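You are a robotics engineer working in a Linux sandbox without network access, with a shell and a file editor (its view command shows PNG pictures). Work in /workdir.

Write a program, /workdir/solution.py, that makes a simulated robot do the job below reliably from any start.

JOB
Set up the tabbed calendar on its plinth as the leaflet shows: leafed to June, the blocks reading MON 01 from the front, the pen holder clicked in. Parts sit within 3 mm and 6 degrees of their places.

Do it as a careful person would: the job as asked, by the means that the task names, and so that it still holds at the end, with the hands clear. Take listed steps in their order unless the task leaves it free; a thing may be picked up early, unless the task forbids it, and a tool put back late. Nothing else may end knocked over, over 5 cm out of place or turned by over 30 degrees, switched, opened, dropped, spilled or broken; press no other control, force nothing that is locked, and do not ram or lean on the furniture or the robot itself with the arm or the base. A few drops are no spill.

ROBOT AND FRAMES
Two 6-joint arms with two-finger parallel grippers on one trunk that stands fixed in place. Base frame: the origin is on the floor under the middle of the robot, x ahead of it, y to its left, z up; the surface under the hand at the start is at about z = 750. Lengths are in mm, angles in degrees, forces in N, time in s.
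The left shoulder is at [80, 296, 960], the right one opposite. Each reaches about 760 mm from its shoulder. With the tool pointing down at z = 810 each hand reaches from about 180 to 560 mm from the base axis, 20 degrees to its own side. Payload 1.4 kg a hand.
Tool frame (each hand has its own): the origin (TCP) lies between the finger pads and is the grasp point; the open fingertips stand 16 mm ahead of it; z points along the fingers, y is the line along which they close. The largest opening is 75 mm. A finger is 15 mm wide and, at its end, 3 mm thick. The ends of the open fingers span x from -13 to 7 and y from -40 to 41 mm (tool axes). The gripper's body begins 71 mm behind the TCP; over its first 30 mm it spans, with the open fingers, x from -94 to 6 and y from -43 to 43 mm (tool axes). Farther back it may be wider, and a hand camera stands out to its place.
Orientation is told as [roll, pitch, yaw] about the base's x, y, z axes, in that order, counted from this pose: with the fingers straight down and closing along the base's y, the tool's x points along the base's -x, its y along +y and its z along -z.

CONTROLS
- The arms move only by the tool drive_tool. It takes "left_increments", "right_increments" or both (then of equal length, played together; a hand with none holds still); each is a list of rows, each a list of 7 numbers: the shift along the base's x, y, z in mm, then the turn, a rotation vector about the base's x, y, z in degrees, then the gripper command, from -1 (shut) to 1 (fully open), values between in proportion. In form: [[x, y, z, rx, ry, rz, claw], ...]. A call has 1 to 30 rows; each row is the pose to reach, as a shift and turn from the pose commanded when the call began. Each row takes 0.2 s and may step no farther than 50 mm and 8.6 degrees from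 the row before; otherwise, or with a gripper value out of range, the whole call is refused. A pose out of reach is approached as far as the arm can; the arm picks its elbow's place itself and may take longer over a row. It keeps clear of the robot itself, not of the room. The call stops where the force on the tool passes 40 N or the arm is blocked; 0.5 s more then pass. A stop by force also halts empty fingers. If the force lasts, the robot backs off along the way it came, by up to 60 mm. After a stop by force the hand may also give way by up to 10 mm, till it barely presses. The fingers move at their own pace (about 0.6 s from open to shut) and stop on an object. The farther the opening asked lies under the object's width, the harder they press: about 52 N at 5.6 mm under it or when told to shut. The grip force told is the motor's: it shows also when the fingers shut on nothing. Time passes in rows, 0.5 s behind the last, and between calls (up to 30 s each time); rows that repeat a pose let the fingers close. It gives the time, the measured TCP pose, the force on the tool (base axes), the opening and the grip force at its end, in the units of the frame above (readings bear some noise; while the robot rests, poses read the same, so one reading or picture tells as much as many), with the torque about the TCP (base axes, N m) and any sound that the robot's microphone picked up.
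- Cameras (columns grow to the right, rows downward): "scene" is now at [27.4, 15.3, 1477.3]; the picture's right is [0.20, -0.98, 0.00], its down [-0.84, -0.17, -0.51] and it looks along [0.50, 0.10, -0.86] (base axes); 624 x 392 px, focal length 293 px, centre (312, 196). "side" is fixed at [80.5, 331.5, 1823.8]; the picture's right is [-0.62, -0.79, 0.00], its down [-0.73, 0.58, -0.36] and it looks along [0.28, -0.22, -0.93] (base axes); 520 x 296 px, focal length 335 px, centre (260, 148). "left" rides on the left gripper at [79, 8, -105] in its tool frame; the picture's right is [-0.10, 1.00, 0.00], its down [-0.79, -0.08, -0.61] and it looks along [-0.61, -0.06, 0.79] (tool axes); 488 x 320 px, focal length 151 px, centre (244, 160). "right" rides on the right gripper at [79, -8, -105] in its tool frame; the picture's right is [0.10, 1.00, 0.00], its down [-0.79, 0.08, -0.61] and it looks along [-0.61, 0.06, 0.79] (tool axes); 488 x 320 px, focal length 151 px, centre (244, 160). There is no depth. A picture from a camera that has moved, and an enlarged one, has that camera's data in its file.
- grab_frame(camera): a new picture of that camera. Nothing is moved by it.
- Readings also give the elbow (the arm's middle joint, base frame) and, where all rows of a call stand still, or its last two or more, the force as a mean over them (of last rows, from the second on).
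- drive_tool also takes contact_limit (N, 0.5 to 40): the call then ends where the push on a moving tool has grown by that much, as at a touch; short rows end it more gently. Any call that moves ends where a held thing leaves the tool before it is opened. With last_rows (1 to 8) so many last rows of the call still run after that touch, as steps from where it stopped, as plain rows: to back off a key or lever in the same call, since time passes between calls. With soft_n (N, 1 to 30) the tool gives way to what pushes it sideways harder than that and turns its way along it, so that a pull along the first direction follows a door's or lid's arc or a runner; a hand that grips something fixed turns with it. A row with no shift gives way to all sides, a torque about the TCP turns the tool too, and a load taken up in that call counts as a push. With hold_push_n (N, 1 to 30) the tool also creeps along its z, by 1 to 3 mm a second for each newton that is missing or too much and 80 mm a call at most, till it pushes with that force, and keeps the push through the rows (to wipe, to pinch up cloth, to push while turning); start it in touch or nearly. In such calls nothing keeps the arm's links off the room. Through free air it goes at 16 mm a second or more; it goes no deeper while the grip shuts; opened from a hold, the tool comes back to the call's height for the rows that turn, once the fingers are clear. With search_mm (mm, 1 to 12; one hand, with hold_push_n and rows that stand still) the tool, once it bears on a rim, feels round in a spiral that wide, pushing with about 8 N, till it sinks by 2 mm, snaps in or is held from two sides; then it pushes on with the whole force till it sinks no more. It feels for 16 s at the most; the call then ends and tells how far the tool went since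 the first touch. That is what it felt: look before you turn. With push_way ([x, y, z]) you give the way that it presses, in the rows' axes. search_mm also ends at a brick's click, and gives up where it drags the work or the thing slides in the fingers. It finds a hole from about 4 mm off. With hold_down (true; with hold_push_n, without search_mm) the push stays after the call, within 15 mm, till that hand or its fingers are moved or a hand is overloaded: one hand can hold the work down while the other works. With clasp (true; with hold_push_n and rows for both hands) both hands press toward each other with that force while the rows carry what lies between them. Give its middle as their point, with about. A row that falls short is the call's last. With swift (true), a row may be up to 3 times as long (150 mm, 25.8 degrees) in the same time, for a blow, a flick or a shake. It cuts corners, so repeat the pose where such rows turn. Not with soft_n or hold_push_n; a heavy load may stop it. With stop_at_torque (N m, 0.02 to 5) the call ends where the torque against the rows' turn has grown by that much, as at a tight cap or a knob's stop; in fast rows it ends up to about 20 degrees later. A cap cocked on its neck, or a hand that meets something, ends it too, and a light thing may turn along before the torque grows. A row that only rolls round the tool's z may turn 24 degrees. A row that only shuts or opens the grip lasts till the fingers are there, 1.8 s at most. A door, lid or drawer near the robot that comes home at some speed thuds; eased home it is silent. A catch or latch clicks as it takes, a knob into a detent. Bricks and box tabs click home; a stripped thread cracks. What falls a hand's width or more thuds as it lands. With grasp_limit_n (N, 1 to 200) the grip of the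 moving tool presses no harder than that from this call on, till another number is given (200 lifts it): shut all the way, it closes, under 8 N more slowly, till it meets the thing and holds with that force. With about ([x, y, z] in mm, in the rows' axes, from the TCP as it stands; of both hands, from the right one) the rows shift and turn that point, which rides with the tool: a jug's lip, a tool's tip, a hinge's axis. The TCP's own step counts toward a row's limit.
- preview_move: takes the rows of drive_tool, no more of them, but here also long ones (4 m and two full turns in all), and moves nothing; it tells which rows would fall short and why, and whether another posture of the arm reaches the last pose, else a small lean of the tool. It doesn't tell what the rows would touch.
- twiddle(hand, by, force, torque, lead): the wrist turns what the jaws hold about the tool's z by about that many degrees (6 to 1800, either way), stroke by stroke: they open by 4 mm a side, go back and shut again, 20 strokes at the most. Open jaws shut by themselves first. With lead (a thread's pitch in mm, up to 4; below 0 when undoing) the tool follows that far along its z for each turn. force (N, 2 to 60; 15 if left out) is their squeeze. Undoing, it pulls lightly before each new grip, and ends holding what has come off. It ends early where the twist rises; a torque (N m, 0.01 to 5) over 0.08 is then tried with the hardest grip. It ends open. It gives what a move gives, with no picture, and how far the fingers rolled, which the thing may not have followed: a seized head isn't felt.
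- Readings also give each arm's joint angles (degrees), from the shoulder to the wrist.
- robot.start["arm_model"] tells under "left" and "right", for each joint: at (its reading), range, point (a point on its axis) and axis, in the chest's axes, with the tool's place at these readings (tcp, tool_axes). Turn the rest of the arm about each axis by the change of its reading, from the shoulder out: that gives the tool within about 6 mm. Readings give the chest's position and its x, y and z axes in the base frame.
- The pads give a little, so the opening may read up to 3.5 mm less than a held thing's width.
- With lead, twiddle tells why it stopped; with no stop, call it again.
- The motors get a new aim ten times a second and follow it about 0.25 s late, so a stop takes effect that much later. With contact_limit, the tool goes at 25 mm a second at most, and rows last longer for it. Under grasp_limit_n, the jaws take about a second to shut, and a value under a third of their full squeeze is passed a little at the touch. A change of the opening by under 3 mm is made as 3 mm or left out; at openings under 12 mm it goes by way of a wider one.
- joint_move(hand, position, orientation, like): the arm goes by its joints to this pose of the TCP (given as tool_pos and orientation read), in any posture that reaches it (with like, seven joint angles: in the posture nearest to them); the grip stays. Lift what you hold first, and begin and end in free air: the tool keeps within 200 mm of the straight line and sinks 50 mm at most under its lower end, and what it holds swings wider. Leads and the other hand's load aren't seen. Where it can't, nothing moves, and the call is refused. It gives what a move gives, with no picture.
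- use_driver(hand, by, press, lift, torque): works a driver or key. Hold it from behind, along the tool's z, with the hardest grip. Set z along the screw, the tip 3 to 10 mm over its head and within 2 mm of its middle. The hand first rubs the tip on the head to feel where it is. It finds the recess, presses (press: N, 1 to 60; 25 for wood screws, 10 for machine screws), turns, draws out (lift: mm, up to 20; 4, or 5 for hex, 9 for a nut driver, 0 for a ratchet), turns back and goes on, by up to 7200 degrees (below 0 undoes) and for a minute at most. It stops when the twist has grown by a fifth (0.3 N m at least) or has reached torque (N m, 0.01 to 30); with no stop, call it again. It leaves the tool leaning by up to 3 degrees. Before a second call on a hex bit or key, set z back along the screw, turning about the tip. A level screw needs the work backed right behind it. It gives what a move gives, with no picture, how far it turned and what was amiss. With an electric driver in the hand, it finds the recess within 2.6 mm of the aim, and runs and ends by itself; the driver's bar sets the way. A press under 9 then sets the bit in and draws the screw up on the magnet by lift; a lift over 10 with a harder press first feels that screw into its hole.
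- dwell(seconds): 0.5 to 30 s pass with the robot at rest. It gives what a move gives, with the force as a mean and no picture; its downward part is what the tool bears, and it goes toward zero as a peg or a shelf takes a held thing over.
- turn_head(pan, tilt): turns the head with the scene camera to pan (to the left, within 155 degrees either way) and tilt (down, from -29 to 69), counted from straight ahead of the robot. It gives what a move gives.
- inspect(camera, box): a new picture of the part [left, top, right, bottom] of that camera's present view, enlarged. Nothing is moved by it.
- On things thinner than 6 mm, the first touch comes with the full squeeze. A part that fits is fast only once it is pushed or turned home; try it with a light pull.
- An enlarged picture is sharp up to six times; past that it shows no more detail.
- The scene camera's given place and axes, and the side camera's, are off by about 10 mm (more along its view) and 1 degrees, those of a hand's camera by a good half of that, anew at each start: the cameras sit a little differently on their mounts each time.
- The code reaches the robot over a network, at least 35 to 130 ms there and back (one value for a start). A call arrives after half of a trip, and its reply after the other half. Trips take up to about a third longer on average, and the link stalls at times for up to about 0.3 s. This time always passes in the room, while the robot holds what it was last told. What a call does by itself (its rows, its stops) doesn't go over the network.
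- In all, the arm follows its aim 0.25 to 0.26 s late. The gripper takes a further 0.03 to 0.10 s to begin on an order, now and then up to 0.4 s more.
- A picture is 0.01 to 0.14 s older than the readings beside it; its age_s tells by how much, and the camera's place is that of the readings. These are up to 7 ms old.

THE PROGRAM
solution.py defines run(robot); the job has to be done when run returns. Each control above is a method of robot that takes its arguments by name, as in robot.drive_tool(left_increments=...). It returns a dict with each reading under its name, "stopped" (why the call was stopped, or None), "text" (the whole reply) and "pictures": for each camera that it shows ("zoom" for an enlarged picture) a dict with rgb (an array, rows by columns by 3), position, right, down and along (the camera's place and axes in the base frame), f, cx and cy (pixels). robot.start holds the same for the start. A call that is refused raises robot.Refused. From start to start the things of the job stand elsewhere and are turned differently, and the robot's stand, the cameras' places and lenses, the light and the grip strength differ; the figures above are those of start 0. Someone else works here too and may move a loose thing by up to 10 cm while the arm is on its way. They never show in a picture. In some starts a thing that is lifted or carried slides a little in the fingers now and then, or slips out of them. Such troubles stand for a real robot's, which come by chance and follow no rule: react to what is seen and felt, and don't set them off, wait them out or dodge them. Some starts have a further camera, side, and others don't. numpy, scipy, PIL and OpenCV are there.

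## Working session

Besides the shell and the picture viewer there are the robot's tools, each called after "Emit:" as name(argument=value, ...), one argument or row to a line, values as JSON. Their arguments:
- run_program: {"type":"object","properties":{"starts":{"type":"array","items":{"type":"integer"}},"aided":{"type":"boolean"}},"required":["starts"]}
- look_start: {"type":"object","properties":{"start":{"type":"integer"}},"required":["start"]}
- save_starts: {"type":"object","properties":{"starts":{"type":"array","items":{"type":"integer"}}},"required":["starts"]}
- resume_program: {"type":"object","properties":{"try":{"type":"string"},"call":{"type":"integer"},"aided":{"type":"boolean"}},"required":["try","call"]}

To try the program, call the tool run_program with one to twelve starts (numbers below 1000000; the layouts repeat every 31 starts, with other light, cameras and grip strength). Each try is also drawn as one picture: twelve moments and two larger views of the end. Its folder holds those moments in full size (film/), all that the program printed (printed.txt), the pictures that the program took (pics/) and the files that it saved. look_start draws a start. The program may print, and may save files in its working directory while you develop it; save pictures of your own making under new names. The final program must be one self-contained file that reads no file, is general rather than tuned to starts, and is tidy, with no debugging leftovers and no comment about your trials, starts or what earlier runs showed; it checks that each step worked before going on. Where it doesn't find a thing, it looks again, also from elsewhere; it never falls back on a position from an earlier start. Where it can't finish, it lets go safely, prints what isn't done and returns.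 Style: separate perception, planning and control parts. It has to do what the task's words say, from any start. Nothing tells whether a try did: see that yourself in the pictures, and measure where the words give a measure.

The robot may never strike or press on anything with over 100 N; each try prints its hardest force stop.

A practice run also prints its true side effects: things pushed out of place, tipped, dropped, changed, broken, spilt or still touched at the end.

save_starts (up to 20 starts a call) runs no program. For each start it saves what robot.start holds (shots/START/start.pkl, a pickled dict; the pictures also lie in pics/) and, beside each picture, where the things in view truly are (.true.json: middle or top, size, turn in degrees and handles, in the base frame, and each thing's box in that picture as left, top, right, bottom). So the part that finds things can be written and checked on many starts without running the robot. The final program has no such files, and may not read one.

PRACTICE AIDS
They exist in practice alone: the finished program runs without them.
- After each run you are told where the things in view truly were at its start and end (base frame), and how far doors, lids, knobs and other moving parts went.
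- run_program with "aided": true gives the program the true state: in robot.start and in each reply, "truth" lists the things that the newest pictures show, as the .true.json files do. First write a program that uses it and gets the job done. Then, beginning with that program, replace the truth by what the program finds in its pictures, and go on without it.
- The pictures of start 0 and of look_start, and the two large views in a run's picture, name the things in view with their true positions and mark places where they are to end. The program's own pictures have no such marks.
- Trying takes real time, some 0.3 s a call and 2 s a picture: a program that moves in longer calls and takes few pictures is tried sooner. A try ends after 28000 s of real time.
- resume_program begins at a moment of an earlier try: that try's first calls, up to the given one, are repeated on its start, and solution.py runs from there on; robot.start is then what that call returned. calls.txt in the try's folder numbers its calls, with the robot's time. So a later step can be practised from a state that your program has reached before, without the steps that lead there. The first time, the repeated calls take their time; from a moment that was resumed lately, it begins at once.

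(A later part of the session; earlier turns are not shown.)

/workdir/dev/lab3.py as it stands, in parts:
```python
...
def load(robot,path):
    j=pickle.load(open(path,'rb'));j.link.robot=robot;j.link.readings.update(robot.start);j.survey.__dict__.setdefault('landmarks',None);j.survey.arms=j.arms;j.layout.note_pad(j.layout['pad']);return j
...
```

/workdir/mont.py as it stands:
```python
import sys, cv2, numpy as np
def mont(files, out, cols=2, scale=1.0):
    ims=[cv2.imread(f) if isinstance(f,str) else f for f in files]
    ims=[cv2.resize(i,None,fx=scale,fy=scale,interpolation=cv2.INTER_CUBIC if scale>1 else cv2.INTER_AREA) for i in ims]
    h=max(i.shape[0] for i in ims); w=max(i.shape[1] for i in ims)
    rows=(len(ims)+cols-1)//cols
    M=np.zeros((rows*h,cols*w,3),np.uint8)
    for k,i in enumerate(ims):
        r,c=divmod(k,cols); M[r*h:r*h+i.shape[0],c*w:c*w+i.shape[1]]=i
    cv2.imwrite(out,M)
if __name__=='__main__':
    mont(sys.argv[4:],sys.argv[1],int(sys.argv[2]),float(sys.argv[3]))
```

```bash
cd /workdir; sed -n 70,244p src/survey.py; sed -n 1,66p src/parts.py; sed -n 305,345p src/plans.py
```

```text
            self.layout.note("plinth", self.level_head(seen, PLINTH_TOP))

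    def blockers(self, name, camera, point=None, besides=None):
        """The corners of the things that may hide one at this point, or anywhere on the desk, from a camera."""
        bases = {self.layout.bases.get(name), "riser" if name == "calendar" else None}
        others = {"calendar", "riser", "rack", *SEATS} - {name, besides} - bases
        eye = place_of(camera.pose)
        loads = [transform(arm.hand.pose, arm.load[:, :3]) for arm in self.arms if arm.carries and camera is not arm.camera]
        return [corners for corners in self.layout.corners(*others) + loads if point is None or name in ("plinth", "rack")
                or length(corners.mean(0) - eye) < length(point - eye)]

    def view_of(self, camera, name, model, guess, doubt):
        return camera.look_for(model, guess, doubt, self.blockers(name, camera, place_of(guess)))

    def on_desk(self, points):
        local = transform(inverse(self.layout["pad"]), points)[..., :2]
        return ((local > DESK_REGION[0, :2] + 25) & (local < DESK_REGION[-1, :2] - 25)).all(-1)

    def desk_view(self, camera):
        return camera.look(transform(self.layout["pad"], DESK_REGION), 0)

    def resting_at(self, view, pixel, name, stance):
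        """The pose of a loose part in this stance whose middle shows at this pixel."""
        height = transform(stance, EDGES[name].middle)[2]
        for base, top in TOPS.items():
            foot = offset(*view.on_level(pixel, top + height) - height * Z)
            if base in ("pad", self.layout.base_under(foot)):
                return foot @ stance

    def spots(self, camera, name):
        """Poses near which a thing may be, going by its colour."""
        patch, view = PATCHES[name], self.desk_view(camera)
        for corners in self.blockers(name, camera) + self.layout.corners("leaflet"):
            view.hide(corners, 0)
        white = pad_white(view, self.layout["pad"])
        for spot in () if white is None else patch.spots(view, STANDING_HEIGHTS[name], white, 4, self.on_desk):
            pixel = view.project(transform(spot, -patch.middle))
            yield self.resting_at(view, pixel, name, STANCES[name][0]) if name in BLOCK_SIZES else spot

    def remember_desk(self, name):
        """Keeps a view of the desk from before a loose part is first taken."""
        if name not in self.earlier:
            self.earlier[name] = self.desk_view(self.head)
            for corners in self.layout.corners(name):
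                self.earlier[name].hide(corners, 0)

    def changes(self, name):
        """Poses near which a loose part may be, going by what has changed since then."""
        view = self.desk_view(self.head)
        frames = [self.resting_at(view, pixel, name, STANCES[name][0]) for pixel in changed_places(view, self.earlier[name])]
        return [frame for frame in frames if self.on_desk(transform(frame, EDGES[name].middle))][:4]

    def candidates(self, camera, name, guess, doubt, rough):
        """A view of where a loose part may be, and the poses to try: near a rough guess, the best ones of each stance."""
        size, count = PART_SIZES[name].max(), 20 if name in ROD_SIZES else 10
        view = self.view_of(camera, name, EDGES[name], guess, doubt + rough * size / 4)
        if not rough:
            return view, [guess]
        pixel, reach = view.project(transform(guess, EDGES[name].middle)), 11 + size / 6
        starts = [self.resting_at(view, pixel, name, stance) for stance in STANCES[name]]
        yaws = np.arange(0, 90 if np.ptp(PART_SIZES[name]) == 0 else 180, 7.5)
        return view, [sweep_poses(view, model, frame, reach / 3, (-3, 0, 3))[0] for start in starts for model in LOOSE_EDGES[name]
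                      for frame in sweep_poses(view, model, start, reach, yaws, count)[:2]]

    # ---- one thing near a guess ----

    def sight_large(self, camera, name, guess, rough):
        """The pose of the plinth, the lying calendar or the rack, or None. A rough guess is a spot of its colour."""
        doubt = camera.doubt_at(place_of(guess)) + [5, 5, 0, 0, 0, 3]
        guesses = [guess @ pose(rz(way)) @ offset(*-PATCHES[name].middle) for way in (0, 180)] if rough else [guess]
        for guess in sorted(guesses, key=lambda each: -each[:3, 0] @ self.layout["pad"][:3, 0]):
            view = self.view_of(camera, name, EDGES[name], guess, doubt + 6 * rough)
            guess = sweep_poses(view, EDGES[name], guess, 25, range(-12, 13, 3))[0] if rough else guess
            fit = locate(view, EDGES[name], guess, doubt, 0.55)
            if fit.support > 0.5 and fit.weakest > 0.3 and fit.count > 16:
                return fit.frame if name == "calendar" else levelled(fit.frame, STANDING_HEIGHTS[name])
        return None

    def sight_block(self, camera, name, guess, rough=False):
        """A block's pose, or None. One that fits badly as it was thought to lie may lean on something."""
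        doubt = camera.doubt_at(place_of(guess)) + [2, 2, 0.3, 3, 3, 4]
        floor = PLINTH_TOP + 1.5 if self.layout.base_under(guess) == "plinth" else 0
        view, guesses = self.candidates(camera, name, guess, doubt, rough)
        best, most = None, 0.0
        for leaning in (False, True):
            for each in guesses if most < 0.9 else ():
                fit, reading = locate_block(view, name, each, doubt + leaning * np.array([0, 0, 1, 5, 5, 1]), floor)
                worth = fit.support + reading / 3 - 0.1 * leaning
                if worth > most and fit.count > 12 and fit.support > (0.55 if reading > CLEAR_READING else 0.7 + 0.1 * rough):
                    best, most = fit.frame, worth
        return best

    def sight_base(self, camera, base):
        """The pose of the rack or the plinth as this camera sees it, or None."""
        guess = self.layout[base]
        model = FINE_PLINTH_EDGES if base == "plinth" else EDGES[base]
        return camera.sight(model, guess, camera.doubt_at(place_of(guess)), 0.5, self.blockers(base, camera))

    def sight_socketed(self, camera, name, base, frame):
        """The pose of the holder or the pen in the rack or on the plinth, which has this pose; or None."""
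        place, sunk, play = SOCKETS[name, base]
        guess = frame @ place
        return camera.sight(EDGES[name].above(guess, guess[2, 3] + sunk), guess, play, 0.5)

    def sight_rod(self, camera, name, guess, rough=False):
        """The pose of the holder or the pen where it is in no hole, or None."""
        doubt = 2 * camera.doubt_at(place_of(guess)) + [2, 2, 0, 1, 1, 3]
        view, guesses = self.candidates(camera, name, guess, doubt, rough)
        fit = max((locate(view, *LOOSE_EDGES[name], each, doubt) for each in guesses), key=lambda each: each.count * each.support ** 2)
        return fit.frame if fit.count > 16 and fit.support > 0.45 + 0.15 * rough else None

    # ---- one thing, wherever it is ----

    def guesses(self, camera, name):
        """Poses at which to look for a thing, each with whether it is a rough one."""
        if name in self.layout.poses and (name not in ROD_SIZES or name in self.layout.bases and not self.layout.socket_of(name)):
            yield self.layout[name], False
        if name in self.earlier and camera is self.head:
            yield from ((guess, True) for guess in self.changes(name))
        if name in PATCHES:
            yield from ((guess, True) for guess in self.spots(camera, name))

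    def find(self, name, camera):
        """Looks for a thing where it was, then all over the desk. Tells whether it was found."""
        if name == "calendar" and self.landmarks is not None:
            return self.find_by_print(camera)
        if name in ROD_SIZES and self.find_socketed(name, camera):
            return True
        sight = self.sight_block if name in BLOCK_SIZES else self.sight_rod if name in ROD_SIZES else self.sight_large
        for guess, rough in self.guesses(camera, name):
            frame = sight(camera, name, guess, rough)
            if frame is not None:
                near_by = camera is not self.head and name in BLOCK_SIZES and self.layout.base_under(frame) == "plinth"
                self.layout.note(name, self.seated_pose(camera, name, frame) if near_by else frame)
                return True
        return False

    def seated_pose(self, camera, name, frame):
        """A block's pose on the plinth, freed of the errors of the hand that saw it."""
        seen = self.sight_base(camera, "plinth")
        if seen is None:
            return frame
        seated = slid_along_sight(frame, camera.pose, SEATS[name][2, 3] - (inverse(seen) @ frame)[2, 3])
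        return self.layout["plinth"] @ inverse(seen) @ seated

    def find_socketed(self, name, camera):
        for base in sorted(("rack", "plinth"), key=lambda each: each != self.layout.bases.get(name, "rack")):
            if camera is self.head:
                seen = self.layout[base] if self.find(base, camera) else None
            else:
                seen = self.sight_base(camera, base) if base in self.layout.poses else None
            frame = None if seen is None else self.sight_socketed(camera, name, base, seen)
            if frame is not None:
                self.layout.note(name, self.layout[base] @ inverse(seen) @ frame)
                return True
        return False

    def sight_part(self, camera, name):
        """A small part's pose as a hand sees it from near by, or None."""
        base = self.layout.socket_of(name)
        if base is None:
            return (self.sight_block if name in BLOCK_SIZES else self.sight_rod)(camera, name, self.layout[name])
        seen = self.sight_base(camera, base)
        if seen is not None and (name, base) == ("holder", "plinth"):
            return seen @ self.layout.on_plinth(name)
        return None if seen is None else self.sight_socketed(camera, name, base, seen)

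    def sight_plinth_past(self, camera, name, held, guess, doubt):
        """The plinth's pose as a hand sees it past the part that it holds in this pose, or None."""
        model, besides = (PLINTH_WITH_HOLDER, "holder") if name == "pen" else (FINE_PLINTH_EDGES, None)
        hidden = [transform(held, box_corners(*SHAPES[name][-1])), *self.blockers("plinth", camera, besides=besides)]
        return camera.sight(model, guess, doubt, 0.5, hidden, fewest=9)

    # ---- the calendar ----

from vision import *
# ======================================================================
# The parts: their sizes, and edge models of them
# ======================================================================
PAD_TOP = 755.0
PLINTH_TOP = 773.0

# Plinth frame: origin in the middle of its top, x to its right, y to its back.
PLINTH_LOW, PLINTH_HIGH = np.array([-162.5, -90, -18]), np.array([162.5, 90, 0])
PLINTH_CORNERS = box_corners(PLINTH_LOW, PLINTH_HIGH)
RECESS_DEPTH = 5.0
GROOVES = np.array([[-17.6, -8.1, 0], [-17.6, 72.0, 0]])
GROOVE_SIZE = np.array([268.8, 11.6])
POCKETS = {"weekday": np.array([-79.6, -62.4, 0]), "white": np.array([-22.7, -62.4, 0]),
           "red": np.array([18.3, -62.4, 0])}
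HOLE = np.array([134.6, -53.3, 0])

# Block frames: origin in the middle, z up; the weekday block reads MON from -y.
BLOCK_SIZES = {"weekday": np.array([62.0, 30, 30]), "white": np.full(3, 30.0), "red": np.full(3, 30.0)}
BEVELS = {"weekday": 0.9, "white": 0.2, "red": 0.9}

# Calendar frame: origin in the middle of the ring axis, x to the right, y from foot to rings,
# z out of the front page.
HALF_WIDTH, FOOT, PAGE_FOOT = 109.0, -171.4, -138.5
TAB_END, TAB_PITCH, TAB_HEIGHT = 133.0, 21.43, 20.1
EAR_END, EAR_TOP = 128.5, -144.5
FRONT_FACE, BACK_FACE = -1.8, -7.0
HINGE, SPREAD = np.array([0, -8, -4.4]), 27.7
CALENDAR_BOX = ([-TAB_END, FOOT, BACK_FACE], [TAB_END, 7, 5])
BACK_BOARD_BOX = ([-TAB_END, FOOT - HINGE[1], -8], [TAB_END, 0, 1])
BACK_BOARD = offset(*HINGE) @ pose(rx(SPREAD))
STANDING = offset(*GROOVES[0] - [0, 0.2, RECESS_DEPTH]) @ pose(rx(90 - SPREAD / 2)) @ offset(0, -FOOT, 3)
TENT_CORNERS = np.r_[box_corners(*CALENDAR_BOX), transform(BACK_BOARD, box_corners(*BACK_BOARD_BOX))]
JUNE = 5
TAB_COLOURS = np.array([[48, 98, 175], [118, 68, 160], [52, 142, 92],
                        [205, 168, 42], [215, 105, 52], [178, 48, 55]], float)

# Holder, pen and rack frames: origin in the middle of the underside, z up.
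SHAPES = {"plinth": [(PLINTH_LOW, PLINTH_HIGH)], "calendar": [CALENDAR_BOX],
          "riser": [([-80, -140, -45], [80, -25, BACK_FACE - 1])],
          "rack": [([-55, -25, 0], [55, 25, 34])],
          "holder": [([-12, -12, 0], [12, 12, 14]), ([-9, -9, 14], [9, 9, 56])],
          "pen": [([-5, -5, 0], [5, 5, 134])],
          **{name: [(-size / 2, size / 2)] for name, size in BLOCK_SIZES.items()}}

PEG_RADIUS, PEG_LENGTH, BORE_DEPTH = 5.0, 10.0, 40.0
RIM = np.array([8.3, 0, 56])
ROD_SIZES = {"holder": np.array([18.0, 18, 56]), "pen": np.array([10.0, 10, 134])}
PART_SIZES = {**BLOCK_SIZES, **ROD_SIZES}

# Where the loose parts are to end, in the plinth's frame.
SEATS = {**{name: offset(*pocket + 9.3 * Z) for name, pocket in POCKETS.items()},
         "holder": offset(*HOLE - PEG_LENGTH * Z), "pen": offset(*HOLE + 6 * Z)}

# The holes that the rods stand in: a rod's pose there, how much of it is hidden, and its play.
SOCKETS = {("holder", "rack"): (offset(-28, 0, 24), 10, (1, 1, 0.7, 0.7, 0.7, 0.1)),
           ("holder", "plinth"): (SEATS["holder"], 10, (0.5, 0.5, 0.5, 3, 3, 0.1)),
           ("pen", "rack"): (offset(30, 0, 5), 36, (1, 1, 0.7, 2, 2, 0.1)),
           ("pen", "plinth"): (SEATS["pen"], 50, (0.8, 0.8, 0.5, 3, 3, 0.1))}

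# The poses in which the loose parts come to rest on a level top, with their middles over the origin.
STANCES = {"weekday": [offset(z=15), pose(ry(90), 31 * Z)], "white": [offset(z=15)], "red": [offset(z=15)],
           "holder": [pose(ry(94), [-28, 0, 13]), pose(ry(-94), [28, 0, 13]), np.eye(4), pose(ry(180), 56 * Z)],
           "pen": [pose(ry(90), [-67, 0, 5]), pose(ry(-90), [67, 0, 5])]}

PAD_CORNERS = np.array([[-430.0, -160, 0], [430, -160, 0], [430, 160, 0], [-430, 160, 0]])

    It is tilted so that its foremost corner is lowest: over the seat, dipped in, drawn against the walls, and set upright.
    """
    if name in BLOCK_SIZES:
        corner, slope, above = BLOCK_SIZES[name] / 2 * (way - Z), 4.3 / BLOCK_SIZES[name] * way, 0
    else:
        corner, slope, above = PEG_RADIUS * way, 0.26 * way, PEG_LENGTH / 2 + 0.5
    tilted, home = turn(np.degrees(np.cross(Z, slope))), place_of(end) + corner + above * Z
    return [pose(rotation @ end[:3, :3], home + ahead * unit(way) + up * Z - rotation @ corner)
            for rotation, ahead, up in ((tilted, -7, 11), (tilted, -7, 0.5), (tilted, 5, 0), (np.eye(3), 3.5, 0))]


def drawing_way(dip):
    return unit((place_of(dip[2]) - place_of(dip[1])) * [1, 1, 0])


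def lowest_height(name, frame):
    if name == "holder":
        return float(frame[2, 3] - PEG_RADIUS * length(frame[:2, 2]))
    return float(transform(frame, box_corners(*SHAPES[name][0]))[:, 2].min())


def plan_dips(layout, arm, name, end, grip):
    """The ways in which a part can be felt into its seat in this grip. The holder is held best across the pads."""
    across = unit((end @ grip)[:3, 1] * [1, 1, 0])
    across *= -np.sign(across @ [-0.3, 1, 0])
    ways = np.array([[-1, -1, 0], [1, -1, 0], [-1, 1, 0], [1, 1, 0]]) if name in BLOCK_SIZES else [
        rz(angle) @ across for angle in (0, 180, 90, -90)]
    for dip in (dip_poses(name, end, way) for way in ways):
        if all(grip_merit(arm, name, layout["plinth"] @ frame, grip, 0) > 0.2 for frame in dip[1:3]):
            yield dip


def in_a_pocket(frame):
    return any(length(place_of(frame) - place_of(SEATS[name])) < 5 for name in POCKETS)


def plan_block_move(layout, arms, name):
    """A block's next move: into its pocket, or onto the pad where no one grip does for both ends."""
    def usable(frame, holds, spare, least):
        merits = {(arm, k): grip_merit(arm, name, frame, BLOCK_GRIPS[k], spare) for arm, k in holds}
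```

```bash
cd /workdir; ls runs/108_start125/pics | sed -n 1,400p | tr '\n' ' ' | cut -c1-1500; sed -n 208,216p runs/108_start125/calls.txt | cut -c1-160; sed -n 190,262p src/parts.py
```

```text
000_left.json 000_left.png 000_right.json 000_right.png 000_scene.json 000_scene.png 000_side.json 000_side.png 004_scene.json 004_scene.png 005_zoom.json 005_zoom.png 006_zoom.json 006_zoom.png 007_zoom.json 007_zoom.png 008_zoom.json 008_zoom.png 009_zoom.json 009_zoom.png 010_zoom.json 010_zoom.png 011_zoom.json 011_zoom.png 012_zoom.json 012_zoom.png 013_zoom.json 013_zoom.png 014_zoom.json 014_zoom.png 015_zoom.json 015_zoom.png 016_zoom.json 016_zoom.png 017_zoom.json 017_zoom.png 018_zoom.json 018_zoom.png 019_zoom.json 019_zoom.png 021_zoom.json 021_zoom.png 022_zoom.json 022_zoom.png 023_zoom.json 023_zoom.png 024_zoom.json 024_zoom.png 027_zoom.json 027_zoom.png 029_zoom.json 029_zoom.png 032_zoom.json 032_zoom.png 034_zoom.json 034_zoom.png 037_zoom.json 037_zoom.png 039_zoom.json 039_zoom.png 042_zoom.json 042_zoom.png 044_zoom.json 044_zoom.png 047_zoom.json 047_zoom.png 049_zoom.json 049_zoom.png 052_zoom.json 052_zoom.png 054_zoom.json 054_zoom.png 055_zoom.json 055_zoom.png 056_zoom.json 056_zoom.png 057_zoom.json 057_zoom.png 058_zoom.json 058_zoom.png 061_zoom.json 061_zoom.png 065_zoom.json 065_zoom.png 079_zoom.json 079_zoom.png 081_zoom.json 081_zoom.png 099_zoom.json 099_zoom.png 109_zoom.json 109_zoom.png 117_zoom.json 117_zoom.png 124_zoom.json 124_zoom.png 133_zoom.json 133_zoom.png 134_zoom.json 134_zoom.png 135_zoom.json 135_zoom.png 136_zoom.json 136_zoom.png 140_zoom.json 140_zoom.png 153_zoom.json 153_zoom.png 157_zoom.json 157_zoom.png 167_zoom.
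208 277.5 s drive_tool
209 282.5 s drive_tool
210 285.0 s drive_tool
211 285.1 s inspect
212 285.2 s inspect
213 285.6 s inspect
214 285.6 s inspect
215 286.6 s inspect
216 287.6 s drive_tool

# Letters as strokes between the points of a 9 x 9 grid. A face is given by its turn from the
# block's top, its text, the height and middle of that text, and each letter's middle and width.
STROKES = {"0": "30 11 04 17 38 58 77 84 71 50 30", "1": "06 48 40,00 80", "2": "06 17 38 58 77 86 75 22 00 80",
           "3": "07 38 58 87 86 54 34,54 83 81 50 30 01", "5": "78 18 04 35 55 84 82 71 50 30 01",
           "7": "08 88 87 54 30", "M": "00 08 18 40 78 88 80", "N": "00 08 80 88", "T": "08 88,48 40",
           "U": "08 03 11 30 50 71 83 88", "E": "88 08 00 80,04 74", "W": "08 20 48 60 88",
           "D": "00 08 48 77 84 71 40 00", "O": "30 11 04 17 38 58 77 84 71 50 30", "H": "00 08,80 88,04 84"}
SIDES = [rz(90 * k) @ rx(90) for k in range(4)]
FACES = {"weekday": [(SIDES[0], "MON", 13.6, 2.0, [(-14.7, 13.5), (0.7, 13.7), (15.6, 11.7)]),
                     (np.eye(3), "TUE", 15.6, 2.0, [(-15.4, 13.2), (-0.6, 13.0), (15.1, 12.5)]),
                     (SIDES[2], "WED", 13.6, 2.0, [(-13.7, 18.5), (1.9, 10.7), (14.9, 11.0)]),
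                     (rx(180), "THU", 15.0, 2.0, [(-15.6, 12.8), (-1.0, 12.6), (15.0, 12.6)])],
         **{name: [(side, digit, 17.0, 2.2, [(0, 12)]) for side, digit in zip(SIDES, digits)]
            for name, digits in (("white", "0123"), ("red", "1257"))}}
BLOCK_COLOURS = {"weekday": np.array([30.0, 30, 32]), "white": np.array([210.0, 208, 200]), "red": np.array([170.0, 40, 42])}
CLEAR_READING = 0.2
BLOCK_TINTS = {"weekday": DARKER, "white": PLAIN, "red": chroma(BLOCK_COLOURS["red"])}


def block_lettering(name):
    ink = np.full(3, 25.0 if name == "white" else 210.0) - BLOCK_COLOURS[name]
    squares, patterns = [], []
    for rotation, text, height, level, places in FACES[name]:
        face = np.zeros((8 * 31, 8 * 63), np.float32)
        for letter, (middle, width) in zip(text, places):
            for stroke in STROKES[letter].split(","):
                points = np.array([[int(x), int(y)] for x, y in stroke.split()]) / 8 - 0.5
                points = points * [width - 3, height - 3] + [31.5 + middle, 15.5 + level]
                cv2.polylines(face, [np.int32(8 * points)], False, 1, 24)
        face = cv2.GaussianBlur(cv2.resize(face, (63, 31), interpolation=cv2.INTER_AREA), (0, 0), 0.8)
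        for x in (round(middle) for middle, _ in places):
            squares.append(pose(rotation) @ offset(x, 2, 15))
            patterns.append(np.float32(face[8:27, 22 + x:41 + x, None] * ink))
    return Prints(squares, patterns)


def block_symmetries(name):
    """The turns that leave a block's outline as it is; no turn comes first."""
    turns = sorted(Rotation.create_group("O").as_matrix().round(), key=np.trace, reverse=True)
    return [pose(each) for each in turns if np.allclose(np.abs(each) @ BLOCK_SIZES[name], BLOCK_SIZES[name])]


def block_edges(name, glaring=False):
    """A bevelled block. Of two faces that show, the squarer one gives the edge between them.

    A glaring face ends at the bevel, and need not have the block's tint.
    """
    edges = Edges(6)
    for face, other in itertools.permutations(np.r_[np.eye(3), -np.eye(3)], 2):
        if face @ other == 0:
            ends = (face + other + np.outer((1, -1), np.cross(face, other))) * BLOCK_SIZES[name] / 2
            inset, tint = (BEVELS[name] * other, PLAIN) if glaring else (0.3 * (face + other), BLOCK_TINTS[name])
            edges.line(*ends - inset, (face, -other), -other, tint, trim=1.1)
            edges.line(*ends - BEVELS[name] * other, (other, face - other), -other, PLAIN, trim=1.1)
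    return edges


def locate_block(view, name, guess, doubt, floor):
    """Fits a block's outline above the height floor, and reads from its lettering which way it lies.

    Gives the fit, and how strongly the lettering speaks for it.
    """
    lettering = BLOCK_LETTERING[name]

    def read(frame):
        scores = [sum(max(likeness - 0.55, -0.25) * min(facing / 0.3, 1)
                      for _, _, likeness, facing in lettering.matches(view, frame @ each, 1))
                  for each in BLOCK_SYMMETRIES[name]]
        best = int(np.argmax(scores)) if max(scores) > scores[0] + 0.1 and max(scores) > 0.1 else 0
        prior, frame = (each @ BLOCK_SYMMETRIES[name][best] for each in (guess, frame))
        outlines = LOOSE_EDGES[name][:1 + (scores[best] > CLEAR_READING)]
        fits = [fit_pose([(view, each.above(prior, floor)), (view, lettering)], prior, doubt, (1.5, 1), frame) for each in outlines]
```

```bash
cd /workdir; sed -n 262,283p src/parts.py; n=$(grep "is_seated_weekday True" runs/108_start128/log.txt | tail -1 | sed 's/.*call \([0-9]*\).*/\1/'); python3 mont.py /tmp/m.png 3 0.8 runs/108_start125/pics/212_zoom.png runs/108_start125/pics/407_zoom.png runs/108_start128/pics/${n}_zoom.png; grep -h "is_seated_\(weekday\|white\|red\)" runs/1*/log.txt runs/09*/log.txt runs/08*/log.txt | grep -v "False \[ *-\?[0-9][0-9][0-9]" | wc -l
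```

```text
        fits = [fit_pose([(view, each.above(prior, floor)), (view, lettering)], prior, doubt, (1.5, 1), frame) for each in outlines]
        return (fits[0] if fits[0].support > fits[-1].support - 0.1 else fits[-1]), scores[best]

    starts = locate(view, EDGES[name].above(guess, floor), guess, doubt), fit_pose([(view, lettering)], guess, doubt, (9, 5, 3), guess)
    return max((read(start.frame) for start in starts), key=lambda each: each[0].support + each[1] / 3)


def holder_edges():
    """The tube with its mouth and bore, and the collar with the bevel above it."""
    edges = Edges(8).tube(17, 54, 9.2, PLAIN).ring(55.4, 9.2, PLAIN).ring(53.2, 5.7, DARKER, facing=Z - 0.5 * X, count=12)
    for height, radius, upward in ((16, 9.2, 0.1), (14.1, 12.1, 0.3), (10.2, 12.1, -0.1)):
        edges.ring(height, radius, PLAIN, facing=X + upward * Z)
    return edges


def bare_holder_edges():
    """The same with all that shows when it is in no hole: its peg and its ends."""
    edges = Edges(4).tube(1, PEG_LENGTH - 1, PEG_RADIUS, PLAIN).tube(PEG_LENGTH, 14, 12.1, PLAIN)
    edges.ring(55.5, 9.2, PLAIN, facing=X - 0.05 * Z, side=-Z).ring(0.3, 4.7, PLAIN, facing=X, side=Z, count=10)
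    return edges.add(holder_edges(), np.eye(4))


291
```

View /tmp/m.png

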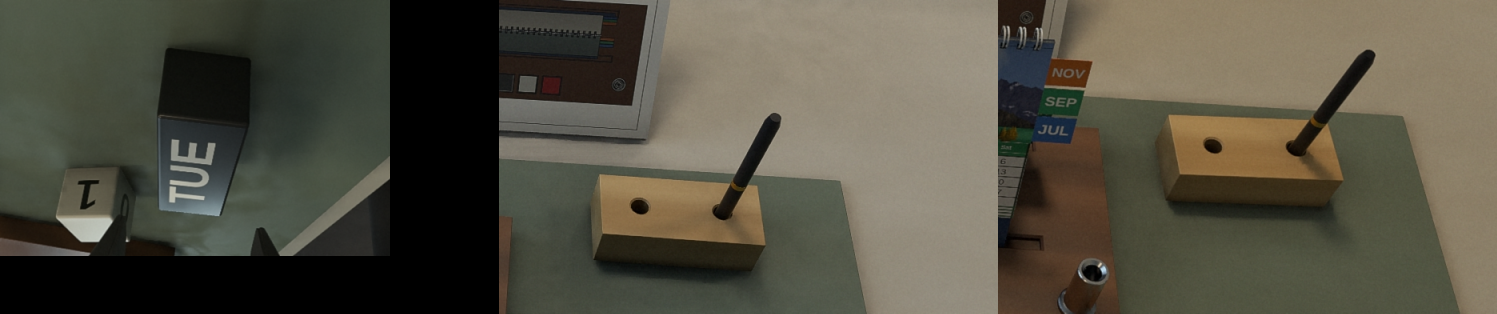

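```bash
cd /workdir; cat runs/108_start125/pics/407_zoom.json; echo; ls dev; cat > /tmp/b.py <<'E'
from lab3 import *
import glob,json
from PIL import Image
def pics(run):
    for f in sorted(glob.glob(f'/workdir/runs/{run}/pics/*_zoom.json')):
        yield f,json.load(open(f))
if __name__=='__main__':
    for f,d in list(pics('108_start125'))[-14:]: print(f[-14:],d)
E
./py /tmp/b.py | cut -c1-260; grep -h "is_seated_weekday" runs/1*/log.txt runs/09*/log.txt runs/08*/log.txt | grep -v "False \[ *-\?[0-9][0-9][0-9]" | sed -E 's/## is_seated_weekday //; s/call.*(bloc[^/]*\/[0-9]+).*/\1/; s/ +/ /g' | awk 'NR%2' | head -60
```

```text
{"position": [33.4, 5.5, 1482.0], "right": [0.0702, -0.9975, 0.0], "down": [-0.8262, -0.0581, -0.5604], "along": [0.5591, 0.0393, -0.8282], "f": 1555.8, "cx": -192.0, "cy": 265.0, "age_s": 0.122}
__pycache__
base.py
blockplan.py
blockset.py
cover.py
crop.py
driver_blocks.py
driver_full.py
drops.py
ed.py
flat.py
grips.py
kin.py
lab.py
lab2.py
lab3.py
mdl0.py
mock.py
off.py
offroom.py
offsurvey.py
replay.py
rodplan.py
state29.pkl
util.py
wrap.py
/447_zoom.json {'position': [33.4, 5.5, 1482.0], 'right': [0.0702, -0.9975, 0.0], 'down': [-0.8262, -0.0581, -0.5604], 'along': [0.5591, 0.0393, -0.8282], 'f': 968.1, 'cx': 392.3, 'cy': 156.8, 'age_s': 0.118}
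/448_zoom.json {'position': [33.4, 5.5, 1482.0], 'right': [0.0702, -0.9975, 0.0], 'down': [-0.8262, -0.0581, -0.5604], 'along': [0.5591, 0.0393, -0.8282], 'f': 968.1, 'cx': 390.4, 'cy': 156.8, 'age_s': 0.121}
/449_zoom.json {'position': [33.4, 5.5, 1482.0], 'right': [0.0702, -0.9975, 0.0], 'down': [-0.8262, -0.0581, -0.5604], 'along': [0.5591, 0.0393, -0.8282], 'f': 1270.6, 'cx': 414.9, 'cy': 93.1, 'age_s': 0.104}
/450_zoom.json {'position': [33.4, 5.5, 1482.0], 'right': [0.0702, -0.9975, 0.0], 'down': [-0.8262, -0.0581, -0.5604], 'along': [0.5591, 0.0393, -0.8282], 'f': 1555.8, 'cx': 606.0, 'cy': 13.0, 'age_s': 0.107}
/451_zoom.json {'position': [33.4, 5.5, 1482.0], 'right': [0.0702, -0.9975, 0.0], 'down': [-0.8262, -0.0581, -0.5604], 'along': [0.5591, 0.0393, -0.8282], 'f': 1270.6, 'cx': 414.9, 'cy': 93.1, 'age_s': 0.107}
/452_zoom.json {'position': [33.4, 5.5, 1482.0], 'right': [0.0702, -0.9975, 0.0], 'down': [-0.8262, -0.0581, -0.5604], 'along': [0.5591, 0.0393, -0.8282], 'f': 1540.1, 'cx': 490.2, 'cy': 0.0, 'age_s': 0.11}
/453_zoom.json {'position': [33.4, 5.5, 1482.0], 'right': [0.0702, -0.9975, 0.0], 'down': [-0.8262, -0.0581, -0.5604], 'along': [0.5591, 0.0393, -0.8282], 'f': 1270.6, 'cx': 414.9, 'cy': 93.1, 'age_s': 0.11}
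/454_zoom.json {'position': [33.4, 5.5, 1482.0], 'right': [0.0702, -0.9975, 0.0], 'down': [-0.8262, -0.0581, -0.5604], 'along': [0.5591, 0.0393, -0.8282], 'f': 1555.8, 'cx': 408.0, 'cy': -11.0, 'age_s': 0.124}
/455_zoom.json {'position': [33.4, 5.5, 1482.0], 'right': [0.0702, -0.9975, 0.0], 'down': [-0.8262, -0.0581, -0.5604], 'along': [0.5591, 0.0393, -0.8282], 'f': 1270.6, 'cx': 414.9, 'cy': 93.1, 'age_s': 0.117}
/456_zoom.json {'position': [33.4, 5.5, 1482.0], 'right': [0.0702, -0.9975, 0.0], 'down': [-0.8262, -0.0581, -0.5604], 'along': [0.5591, 0.0393, -0.8282], 'f': 1270.6, 'cx': 414.9, 'cy': 93.1, 'age_s': 0.12}
/457_zoom.json {'position': [33.4, 5.5, 1482.0], 'right': [0.0702, -0.9975, 0.0], 'down': [-0.8262, -0.0581, -0.5604], 'along': [0.5591, 0.0393, -0.8282], 'f': 1540.1, 'cx': 175.4, 'cy': -11.9, 'age_s': 0.124}
/458_zoom.json {'position': [33.4, 5.5, 1482.0], 'right': [0.0702, -0.9975, 0.0], 'down': [-0.8262, -0.0581, -0.5604], 'along': [0.5591, 0.0393, -0.8282], 'f': 1270.6, 'cx': 414.9, 'cy': 93.1, 'age_s': 0.114}
/459_zoom.json {'position': [33.4, 5.5, 1482.0], 'right': [0.0702, -0.9975, 0.0], 'down': [-0.8262, -0.0581, -0.5604], 'along': [0.5591, 0.0393, -0.8282], 'f': 1270.6, 'cx': 414.9, 'cy': 93.1, 'age_s': 0.117}
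/460_zoom.json {'position': [33.4, 5.5, 1482.0], 'right': [0.0702, -0.9975, 0.0], 'down': [-0.8262, -0.0581, -0.5604], 'along': [0.5591, 0.0393, -0.8282], 'f': 1540.1, 'cx': 157.6, 'cy': 65.3, 'age_s': 0.13}
True [-0.1 -0.4 -0.3 -0.1 0.2 -0.3] bloc[-0.4 -0.6 -0.3] 0/0
True [ 0.2 -0.7 0. -0.4 0.2 -0.2] bloc[-0.4 -0.6 -0.3] 0/0
True [ 0.8 0.2 -0.2 1.2 -0.1 -0.5] bloc[ 0.6 0.4 -0.3] -1/0
True [-1. -0.4 0.1 0.8 0.4 0.2] bloc[-0.4 0.4 -0.3] 0/0
False [-14.9 -9.1 -12.1 0.1 -2.1 -0. ] bloc[-14.4 -19.6 5.7] 1/0
True [-0.6 -1.1 -0. -1.5 0.2 0.1] bloc[-1.4 -0.6 -0.3] 0/0
True [-0.5 -1.1 -0.1 -1.5 -0.6 -0.4] bloc[-0.3 -1. -0.3] 0/0
True [-0.7 -0.6 0.1 0.8 1. 0.5] bloc[-0.4 -0.6 -0.3] 0/0
True [-0.3 -0.3 0. -0. -1.2 -0.6] bloc[-0.4 0.4 -0.3] 0/0
True [-0. -0.1 -0.1 0.9 -2.2 -1.4] bloc[-1.4 -0.6 -0.3] 0/0
True [-0.1 -0.9 -0. -3.2 -1.1 -1.5] bloc[-0.5 0.8 -0.3] -1/0
True [-0.3 -1.3 -0.1 -3.1 -1.9 -0.8] bloc[-0.5 -0.2 -0.3] 0/0
True [-0.6 -0.7 -0.1 -0.7 -0.4 -0.4] bloc[-0.4 -0.6 -0.3] 0/0
True [ 0.1 -1.1 -0.2 -1.7 -2.4 -1.5] bloc[-1.4 0.4 -0.3] 0/0
True [ 0.3 -0.9 -0.1 -3.3 -2.6 -2.3] bloc[-0.5 0.8 -0.3] -1/0
True [-2.4 0.4 0.2 3. -0.1 0.3] bloc[-0.5 -0.2 -0.3] 0/0
True [ 1.6 -1.2 -0.6 -3.2 -3.3 -1.6] bloc[ 1.6 -1.6 -0.3] 0/0
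True [ 0.2 -1.3 -0.3 -3.3 -2.9 -1.4] bloc[-0.5 0.8 -0.3] 0/0
True [-0.9 -0.6 0.1 -0. 0.5 0.3] bloc[-1.5 -0.2 -0.3] 0/0
True [-0.4 -0.8 -0.2 -0.2 0.5 0.2] bloc[-0.4 -0.6 -0.3] 0/0
True [-1.6 0.1 -0.1 -2.7 4.3 -0.4] bloc[-1.2 -0.4 2.7] 0/6
True [-0.3 -1.2 -0.1 -2.8 -1.6 -0.8] bloc[-0.4 0.4 -0.3] 0/0
True [-0.4 0.2 -0.1 -0.1 0.6 -0.2] bloc[-0.4 0.4 -0.3] -1/0
True [-0. -1. -0.3 -2. -1.8 -1. ] bloc[-0.5 -0.2 -0.3] 0/0
True [-0.3 -0.6 -0. -0.4 0.1 -0.2] bloc[-0.4 0.4 -0.3] 0/0
True [ 0.3 -0.7 -0.1 -0.5 -0. -0.1] bloc[ 0.6 0.4 -0.3] 0/0
True [-0. -1. -0.5 -2. -0.8 -0.5] bloc[-0.4 0.4 -0.3] 0/0
True [-0.2 -1.1 -0.2 -2.7 -1.5 -0.9] bloc[-1.4 0.4 -0.3] 0/0
True [-0.1 -0.7 0.1 -0.3 0. 0.1] bloc[ 0.6 -0.6 -0.3] 0/0
True [ 0.1 -0.6 -0.4 -0.6 -0.3 -0.2] bloc[-0.4 -0.6 -0.3] 0/0
True [-0.2 -0.4 -0.3 -0.1 0.2 -0.2] bloc[-0.4 0.4 -0.3] 0/0
True [ 0.7 -0.8 -0.1 -1. -0.1 -0.1] bloc[ 0.6 0.4 -0.3] 0/0
True [-0.5 -1.4 -0.1 -2.6 -1.3 -0.7] bloc[-0.4 -0.6 -0.3] 0/0
True [-0.1 -0.2 0.3 -0.7 3.9 1.8] bloc[-0.4 0.4 -0.3] 0/0
True [ 0.1 -0.5 0.1 0.2 -1.7 -0.9] bloc[-0.4 0.4 -0.3] -1/0
True [ 0.9 -0.1 -0.3 -0.3 0. -0.1] bloc[ 0.5 1.8 -0.3] 0/0
True [ 0.4 -0.1 0.3 1. -2.2 -1. ] bloc[-0.3 1. -0.3] 0/0
True [ 0.2 -0.2 -0.2 0.9 -0.8 -0.2] bloc[ 0.6 0.4 -0.3] 0/0
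True [-0.3 0.3 -0.2 1.4 -2.9 -1.3] bloc[-0.5 -0.2 -0.3] 0/0
True [ 0.1 -1. -0.1 -1.1 0. -0. ] bloc[-0.4 -0.6 -0.3] 0/0
True [ 0.3 -0.3 -0.1 -0.5 -3.1 -1.5] bloc[-0.4 0.4 -0.3] 0/0
True [ 0.7 -0.2 0.2 1.3 -0.8 -0.2] bloc[ 0.6 -0.6 -0.3] 0/0
True [-0.7 -0. 0. 1.3 1.4 0.7] bloc[-0.4 0.4 -0.3] 0/0
True [-0.6 -0.6 0.1 -0. 0.7 0.1] bloc[-1.2 -0.4 -0.3] 0/0
True [-0.3 -1.1 -0.3 -3. -1.1 -0.8] bloc[-0.4 -0.6 -0.3] 0/0
True [ 0. 0.1 0.2 1.3 -0.2 -0.2] bloc[-0.4 0.4 -0.3] 0/0
True [-0. -0.5 -0.1 -0.6 -2.8 -1.4] bloc[-0.5 0.8 -0.3] 0/0
True [ 0.8 -1.1 -0.2 -1.7 -0.5 0. ] bloc[ 0.6 0.4 -0.3] 0/0
```

```bash
cd /workdir; sed -n 338,372p src/plans.py; grep -n "def locate" -A32 src/vision.py; grep -n "def fit_pose" -A48 src/vision.py; grep -n "def doubt_at" -A8 src/arms.py
```

```text
def in_a_pocket(frame):
    return any(length(place_of(frame) - place_of(SEATS[name])) < 5 for name in POCKETS)


def plan_block_move(layout, arms, name):
    """A block's next move: into its pocket, or onto the pad where no one grip does for both ends."""
    def usable(frame, holds, spare, least):
        merits = {(arm, k): grip_merit(arm, name, frame, BLOCK_GRIPS[k], spare) for arm, k in holds}
        return {hold: merit for hold, merit in merits.items() if merit > least}

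    def shared(first, second):
        return max((hold for hold in first if hold in second), key=lambda hold: min(first[hold], second[hold]), default=None)

    every = list(itertools.product(arms, range(len(BLOCK_GRIPS))))
    seating = usable(layout.seat(name), every, LEAVING_SPARE, 0)
    seating = {(arm, k): merit for (arm, k), merit in seating.items()
               if any(plan_dips(layout, arm, name, SEATS[name], BLOCK_GRIPS[k]))}
    pocketed = in_a_pocket(layout.on_plinth(name))
    takes = [(twist, TAKING_SPARE + 0.4 * length(rotvec_of(twist))) for twist in (BLOCK_TWISTS[:1] if pocketed else BLOCK_TWISTS)]
    for least, (twist, spare) in itertools.product((0.35, 0.0), [*takes, (np.eye(4), LEAVING_SPARE)]):
        end = {hold: merit for hold, merit in seating.items() if merit > least}
        start = end and usable(twisted(layout[name], twist), every, spare, least)
        if hold := shared(start, end):
            arm, grip = hold[0], BLOCK_GRIPS[hold[1]]
            return Move(name, arm, grip, twist, spare, "plinth", SEATS[name], plan_dips(layout, arm, name, SEATS[name], grip))
        for stop in resting_poses(layout, name, BLOCK_STOPS[:3] if name == "weekday" else BLOCK_STOPS) if start else ():
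            hold = shared(start, usable(stop, start, TAKING_SPARE, least))
            if hold and (pocketed or tilt_of(layout[name]) - tilt_of(stop) > 45 or usable(stop, end, TAKING_SPARE, least)):
                return Move(name, hold[0], BLOCK_GRIPS[hold[1]], twist, spare, "pad", inverse(layout["pad"]) @ stop)
    return None


def plan_retreat(layout, move):
    """A move that takes a held block to the pad, turned much as in its seat, so that it can be gripped anew; or None."""
    name, seat = move.name, layout.seat(move.name)
356:def locate(view, model, guess, doubt, enough=0.7):
357-    """The model's pose in one picture; searches widely if the nearest fit is not good enough."""
358-    def worth(fit):
359-        return fit.count * fit.support - 0.5 * np.square(difference(fit.frame, guess) / doubt).sum()
360-
361-    def refined(start):
362-        if model.prints is None:
363-            return max((fit_pose([(view, model)], guess, doubt, reaches, start) for reaches in ((4, 2.5, 1.5, 1), (1.5, 1.5, 1))), key=worth)
364-        start = fit_pose([(view, model.prints)], guess, doubt, (18, 12, 6, 3), start).frame
365-        return fit_pose([(view, model), (view, model.prints)], guess, doubt, (2, 1.5, 1), start)
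366-
367-    best = refined(guess)
368-    for seed in range(4):
369-        if best.support >= enough + 0.1 * (seed == 0):
370-            break
371-        best = max(best, refined(search_pose(view, model, guess, doubt, length(model.ends.std((0, 1))), seed)), key=worth)
372-    return best
373-
374-
375-class Landmarks:
376-    """The striking spots of a flat print, by which it is found again wherever it shows."""
377-
378-    def __init__(self, view, frame, box):
379-        """Takes them from a view of the print, which lies in the plane z = 0 of this frame, within this box."""
380-        pixels, looks = self.spots_in(view)
381-        eye, rays = transform(inverse(frame), view.eye), view.rays(pixels) @ frame[:3, :3]
382-        points = eye - rays * eye[2] / rays[:, 2:]
383-        inside = ((points > box[0]) & (points < box[1])).all(1)
384-        self.points, self.looks = points[inside] * [1, 1, 0], looks[inside]
385-
386-    @staticmethod
387-    def spots_in(view):
388-        spots, looks = cv2.SIFT_create(contrastThreshold=0.012).detectAndCompute(np.uint8(view.rgb), view.free)
273:def fit_pose(sources, guess, doubt, reaches, start):
274-    """Moves a part from its guessed pose onto what is found of it. A source is a view and a model.
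275-
276-    doubt tells how far the guess may be off: three shifts and three turns, in the outer axes.
277-    """
278-    prior = np.diag(1 / np.square(np.asarray(doubt, float)))
279-    frame = start
280-    for reach in reaches:
281-        found = [(find_prints if isinstance(model, Prints) else find_edges)(view, model, frame, reach)
282-                 for view, model in sources]
283-        local = [transform(inverse(frame), each[0]) for each in found]
284-        for _ in range(4):
285-            normal, pull, near, slopes = prior.copy(), prior @ difference(guess, frame), [], []
286-            for (view, _), points, (_, pixels, normals, clear) in zip(sources, local, found):
287-                points = transform(frame, points)
288-                depth = np.maximum((points - view.eye) @ view.camera[:3, 2], 20)
289-                at = view.project(points)
290-                lean = -((at - view.centre) * normals).sum(-1, keepdims=True) / view.focal
291-                slope = np.c_[normals, lean] @ view.camera[:3, :3].T * (view.focal / depth)[:, None]
292-                slope = np.c_[slope, np.radians(np.cross(points - frame[:3, 3], slope))]
293-                miss = ((pixels - at) * normals).sum(-1)
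294-                noise = np.hypot(0.5, 0.15 * view.focal / depth)
295-                width = np.maximum(noise, 0.3 * reach * view.focal / depth)
296-                weight = clear / (1 + (miss / width) ** 2) ** 2 / noise ** 2
297-                normal += slope.T @ (slope * weight[:, None])
298-                pull += slope.T @ (miss * weight)
299-                near.append((np.abs(miss) < 1.6 * noise) * np.minimum(2 * clear, 1))
300-                slopes.append(slope[:, :3])
301-            frame = nudged(frame, np.linalg.solve(normal, pull))
302-    return Fit(frame, np.concatenate(near), np.concatenate(slopes))
303-
304-
305-def rank_poses(view, model, frames, blur):
306-    """A score for each of many similar poses: how well the model's edges lie on edges there."""
307-    frames = np.asarray(frames)
308-    ends, sides, tints = model.seen_from(transform(inverse(frames[0]), view.eye))
309-    if not len(ends):
310-        return np.zeros(len(frames))
311-    sigma = float(np.clip(blur * view.scale_at(transform(frames[0], ends.mean((0, 1)))), 0.7, 25))
312-    image = cv2.GaussianBlur(view.rgb, (0, 0), sigma)
313-    middles = ends.mean(1)
314-    points = np.concatenate([middles, middles + unit(ends[:, 1] - ends[:, 0]), middles + sides])
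315-    pixels = view.project(points @ frames[:, :3, :3].transpose(0, 2, 1) + frames[:, None, :3, 3])
316-    centres, ahead, aside = np.split(pixels, 3, axis=1)
317-    normals = unit((ahead - centres)[..., ::-1] * [1, -1])
318-    normals *= np.sign((normals * (aside - centres)).sum(-1, keepdims=True))
319-    inner, outer = (view.read(image, centres + side * 1.3 * sigma * normals) for side in (1, -1))
320-    _, contrast = edge_strength(inner - outer, (inner + outer).mean(-1) / 2, tints)
321-    return np.where(view.shows(centres), contrast / (contrast + 0.2), 0.15).mean(1)
160:    def doubt_at(self, point):
161-        """How far off a thing at this point may seem to the hand: three shifts and three turns."""
162-        return np.sqrt(np.diag(self.spread_at(self.joints, point))) + np.repeat([2.5, 0.7], 3)
163-
164-    def learn_offsets(self, seen, known):
165-        """Corrects the offsets from the pose at which a part with a known pose was seen."""
166-        joints, tool = self.joints, self.pose
167-        slope = self.offset_slope(joints, place_of(tool))
168-        gain = self.offset_spread @ slope.T @ np.linalg.inv(self.spread_at(joints, place_of(tool)))
```

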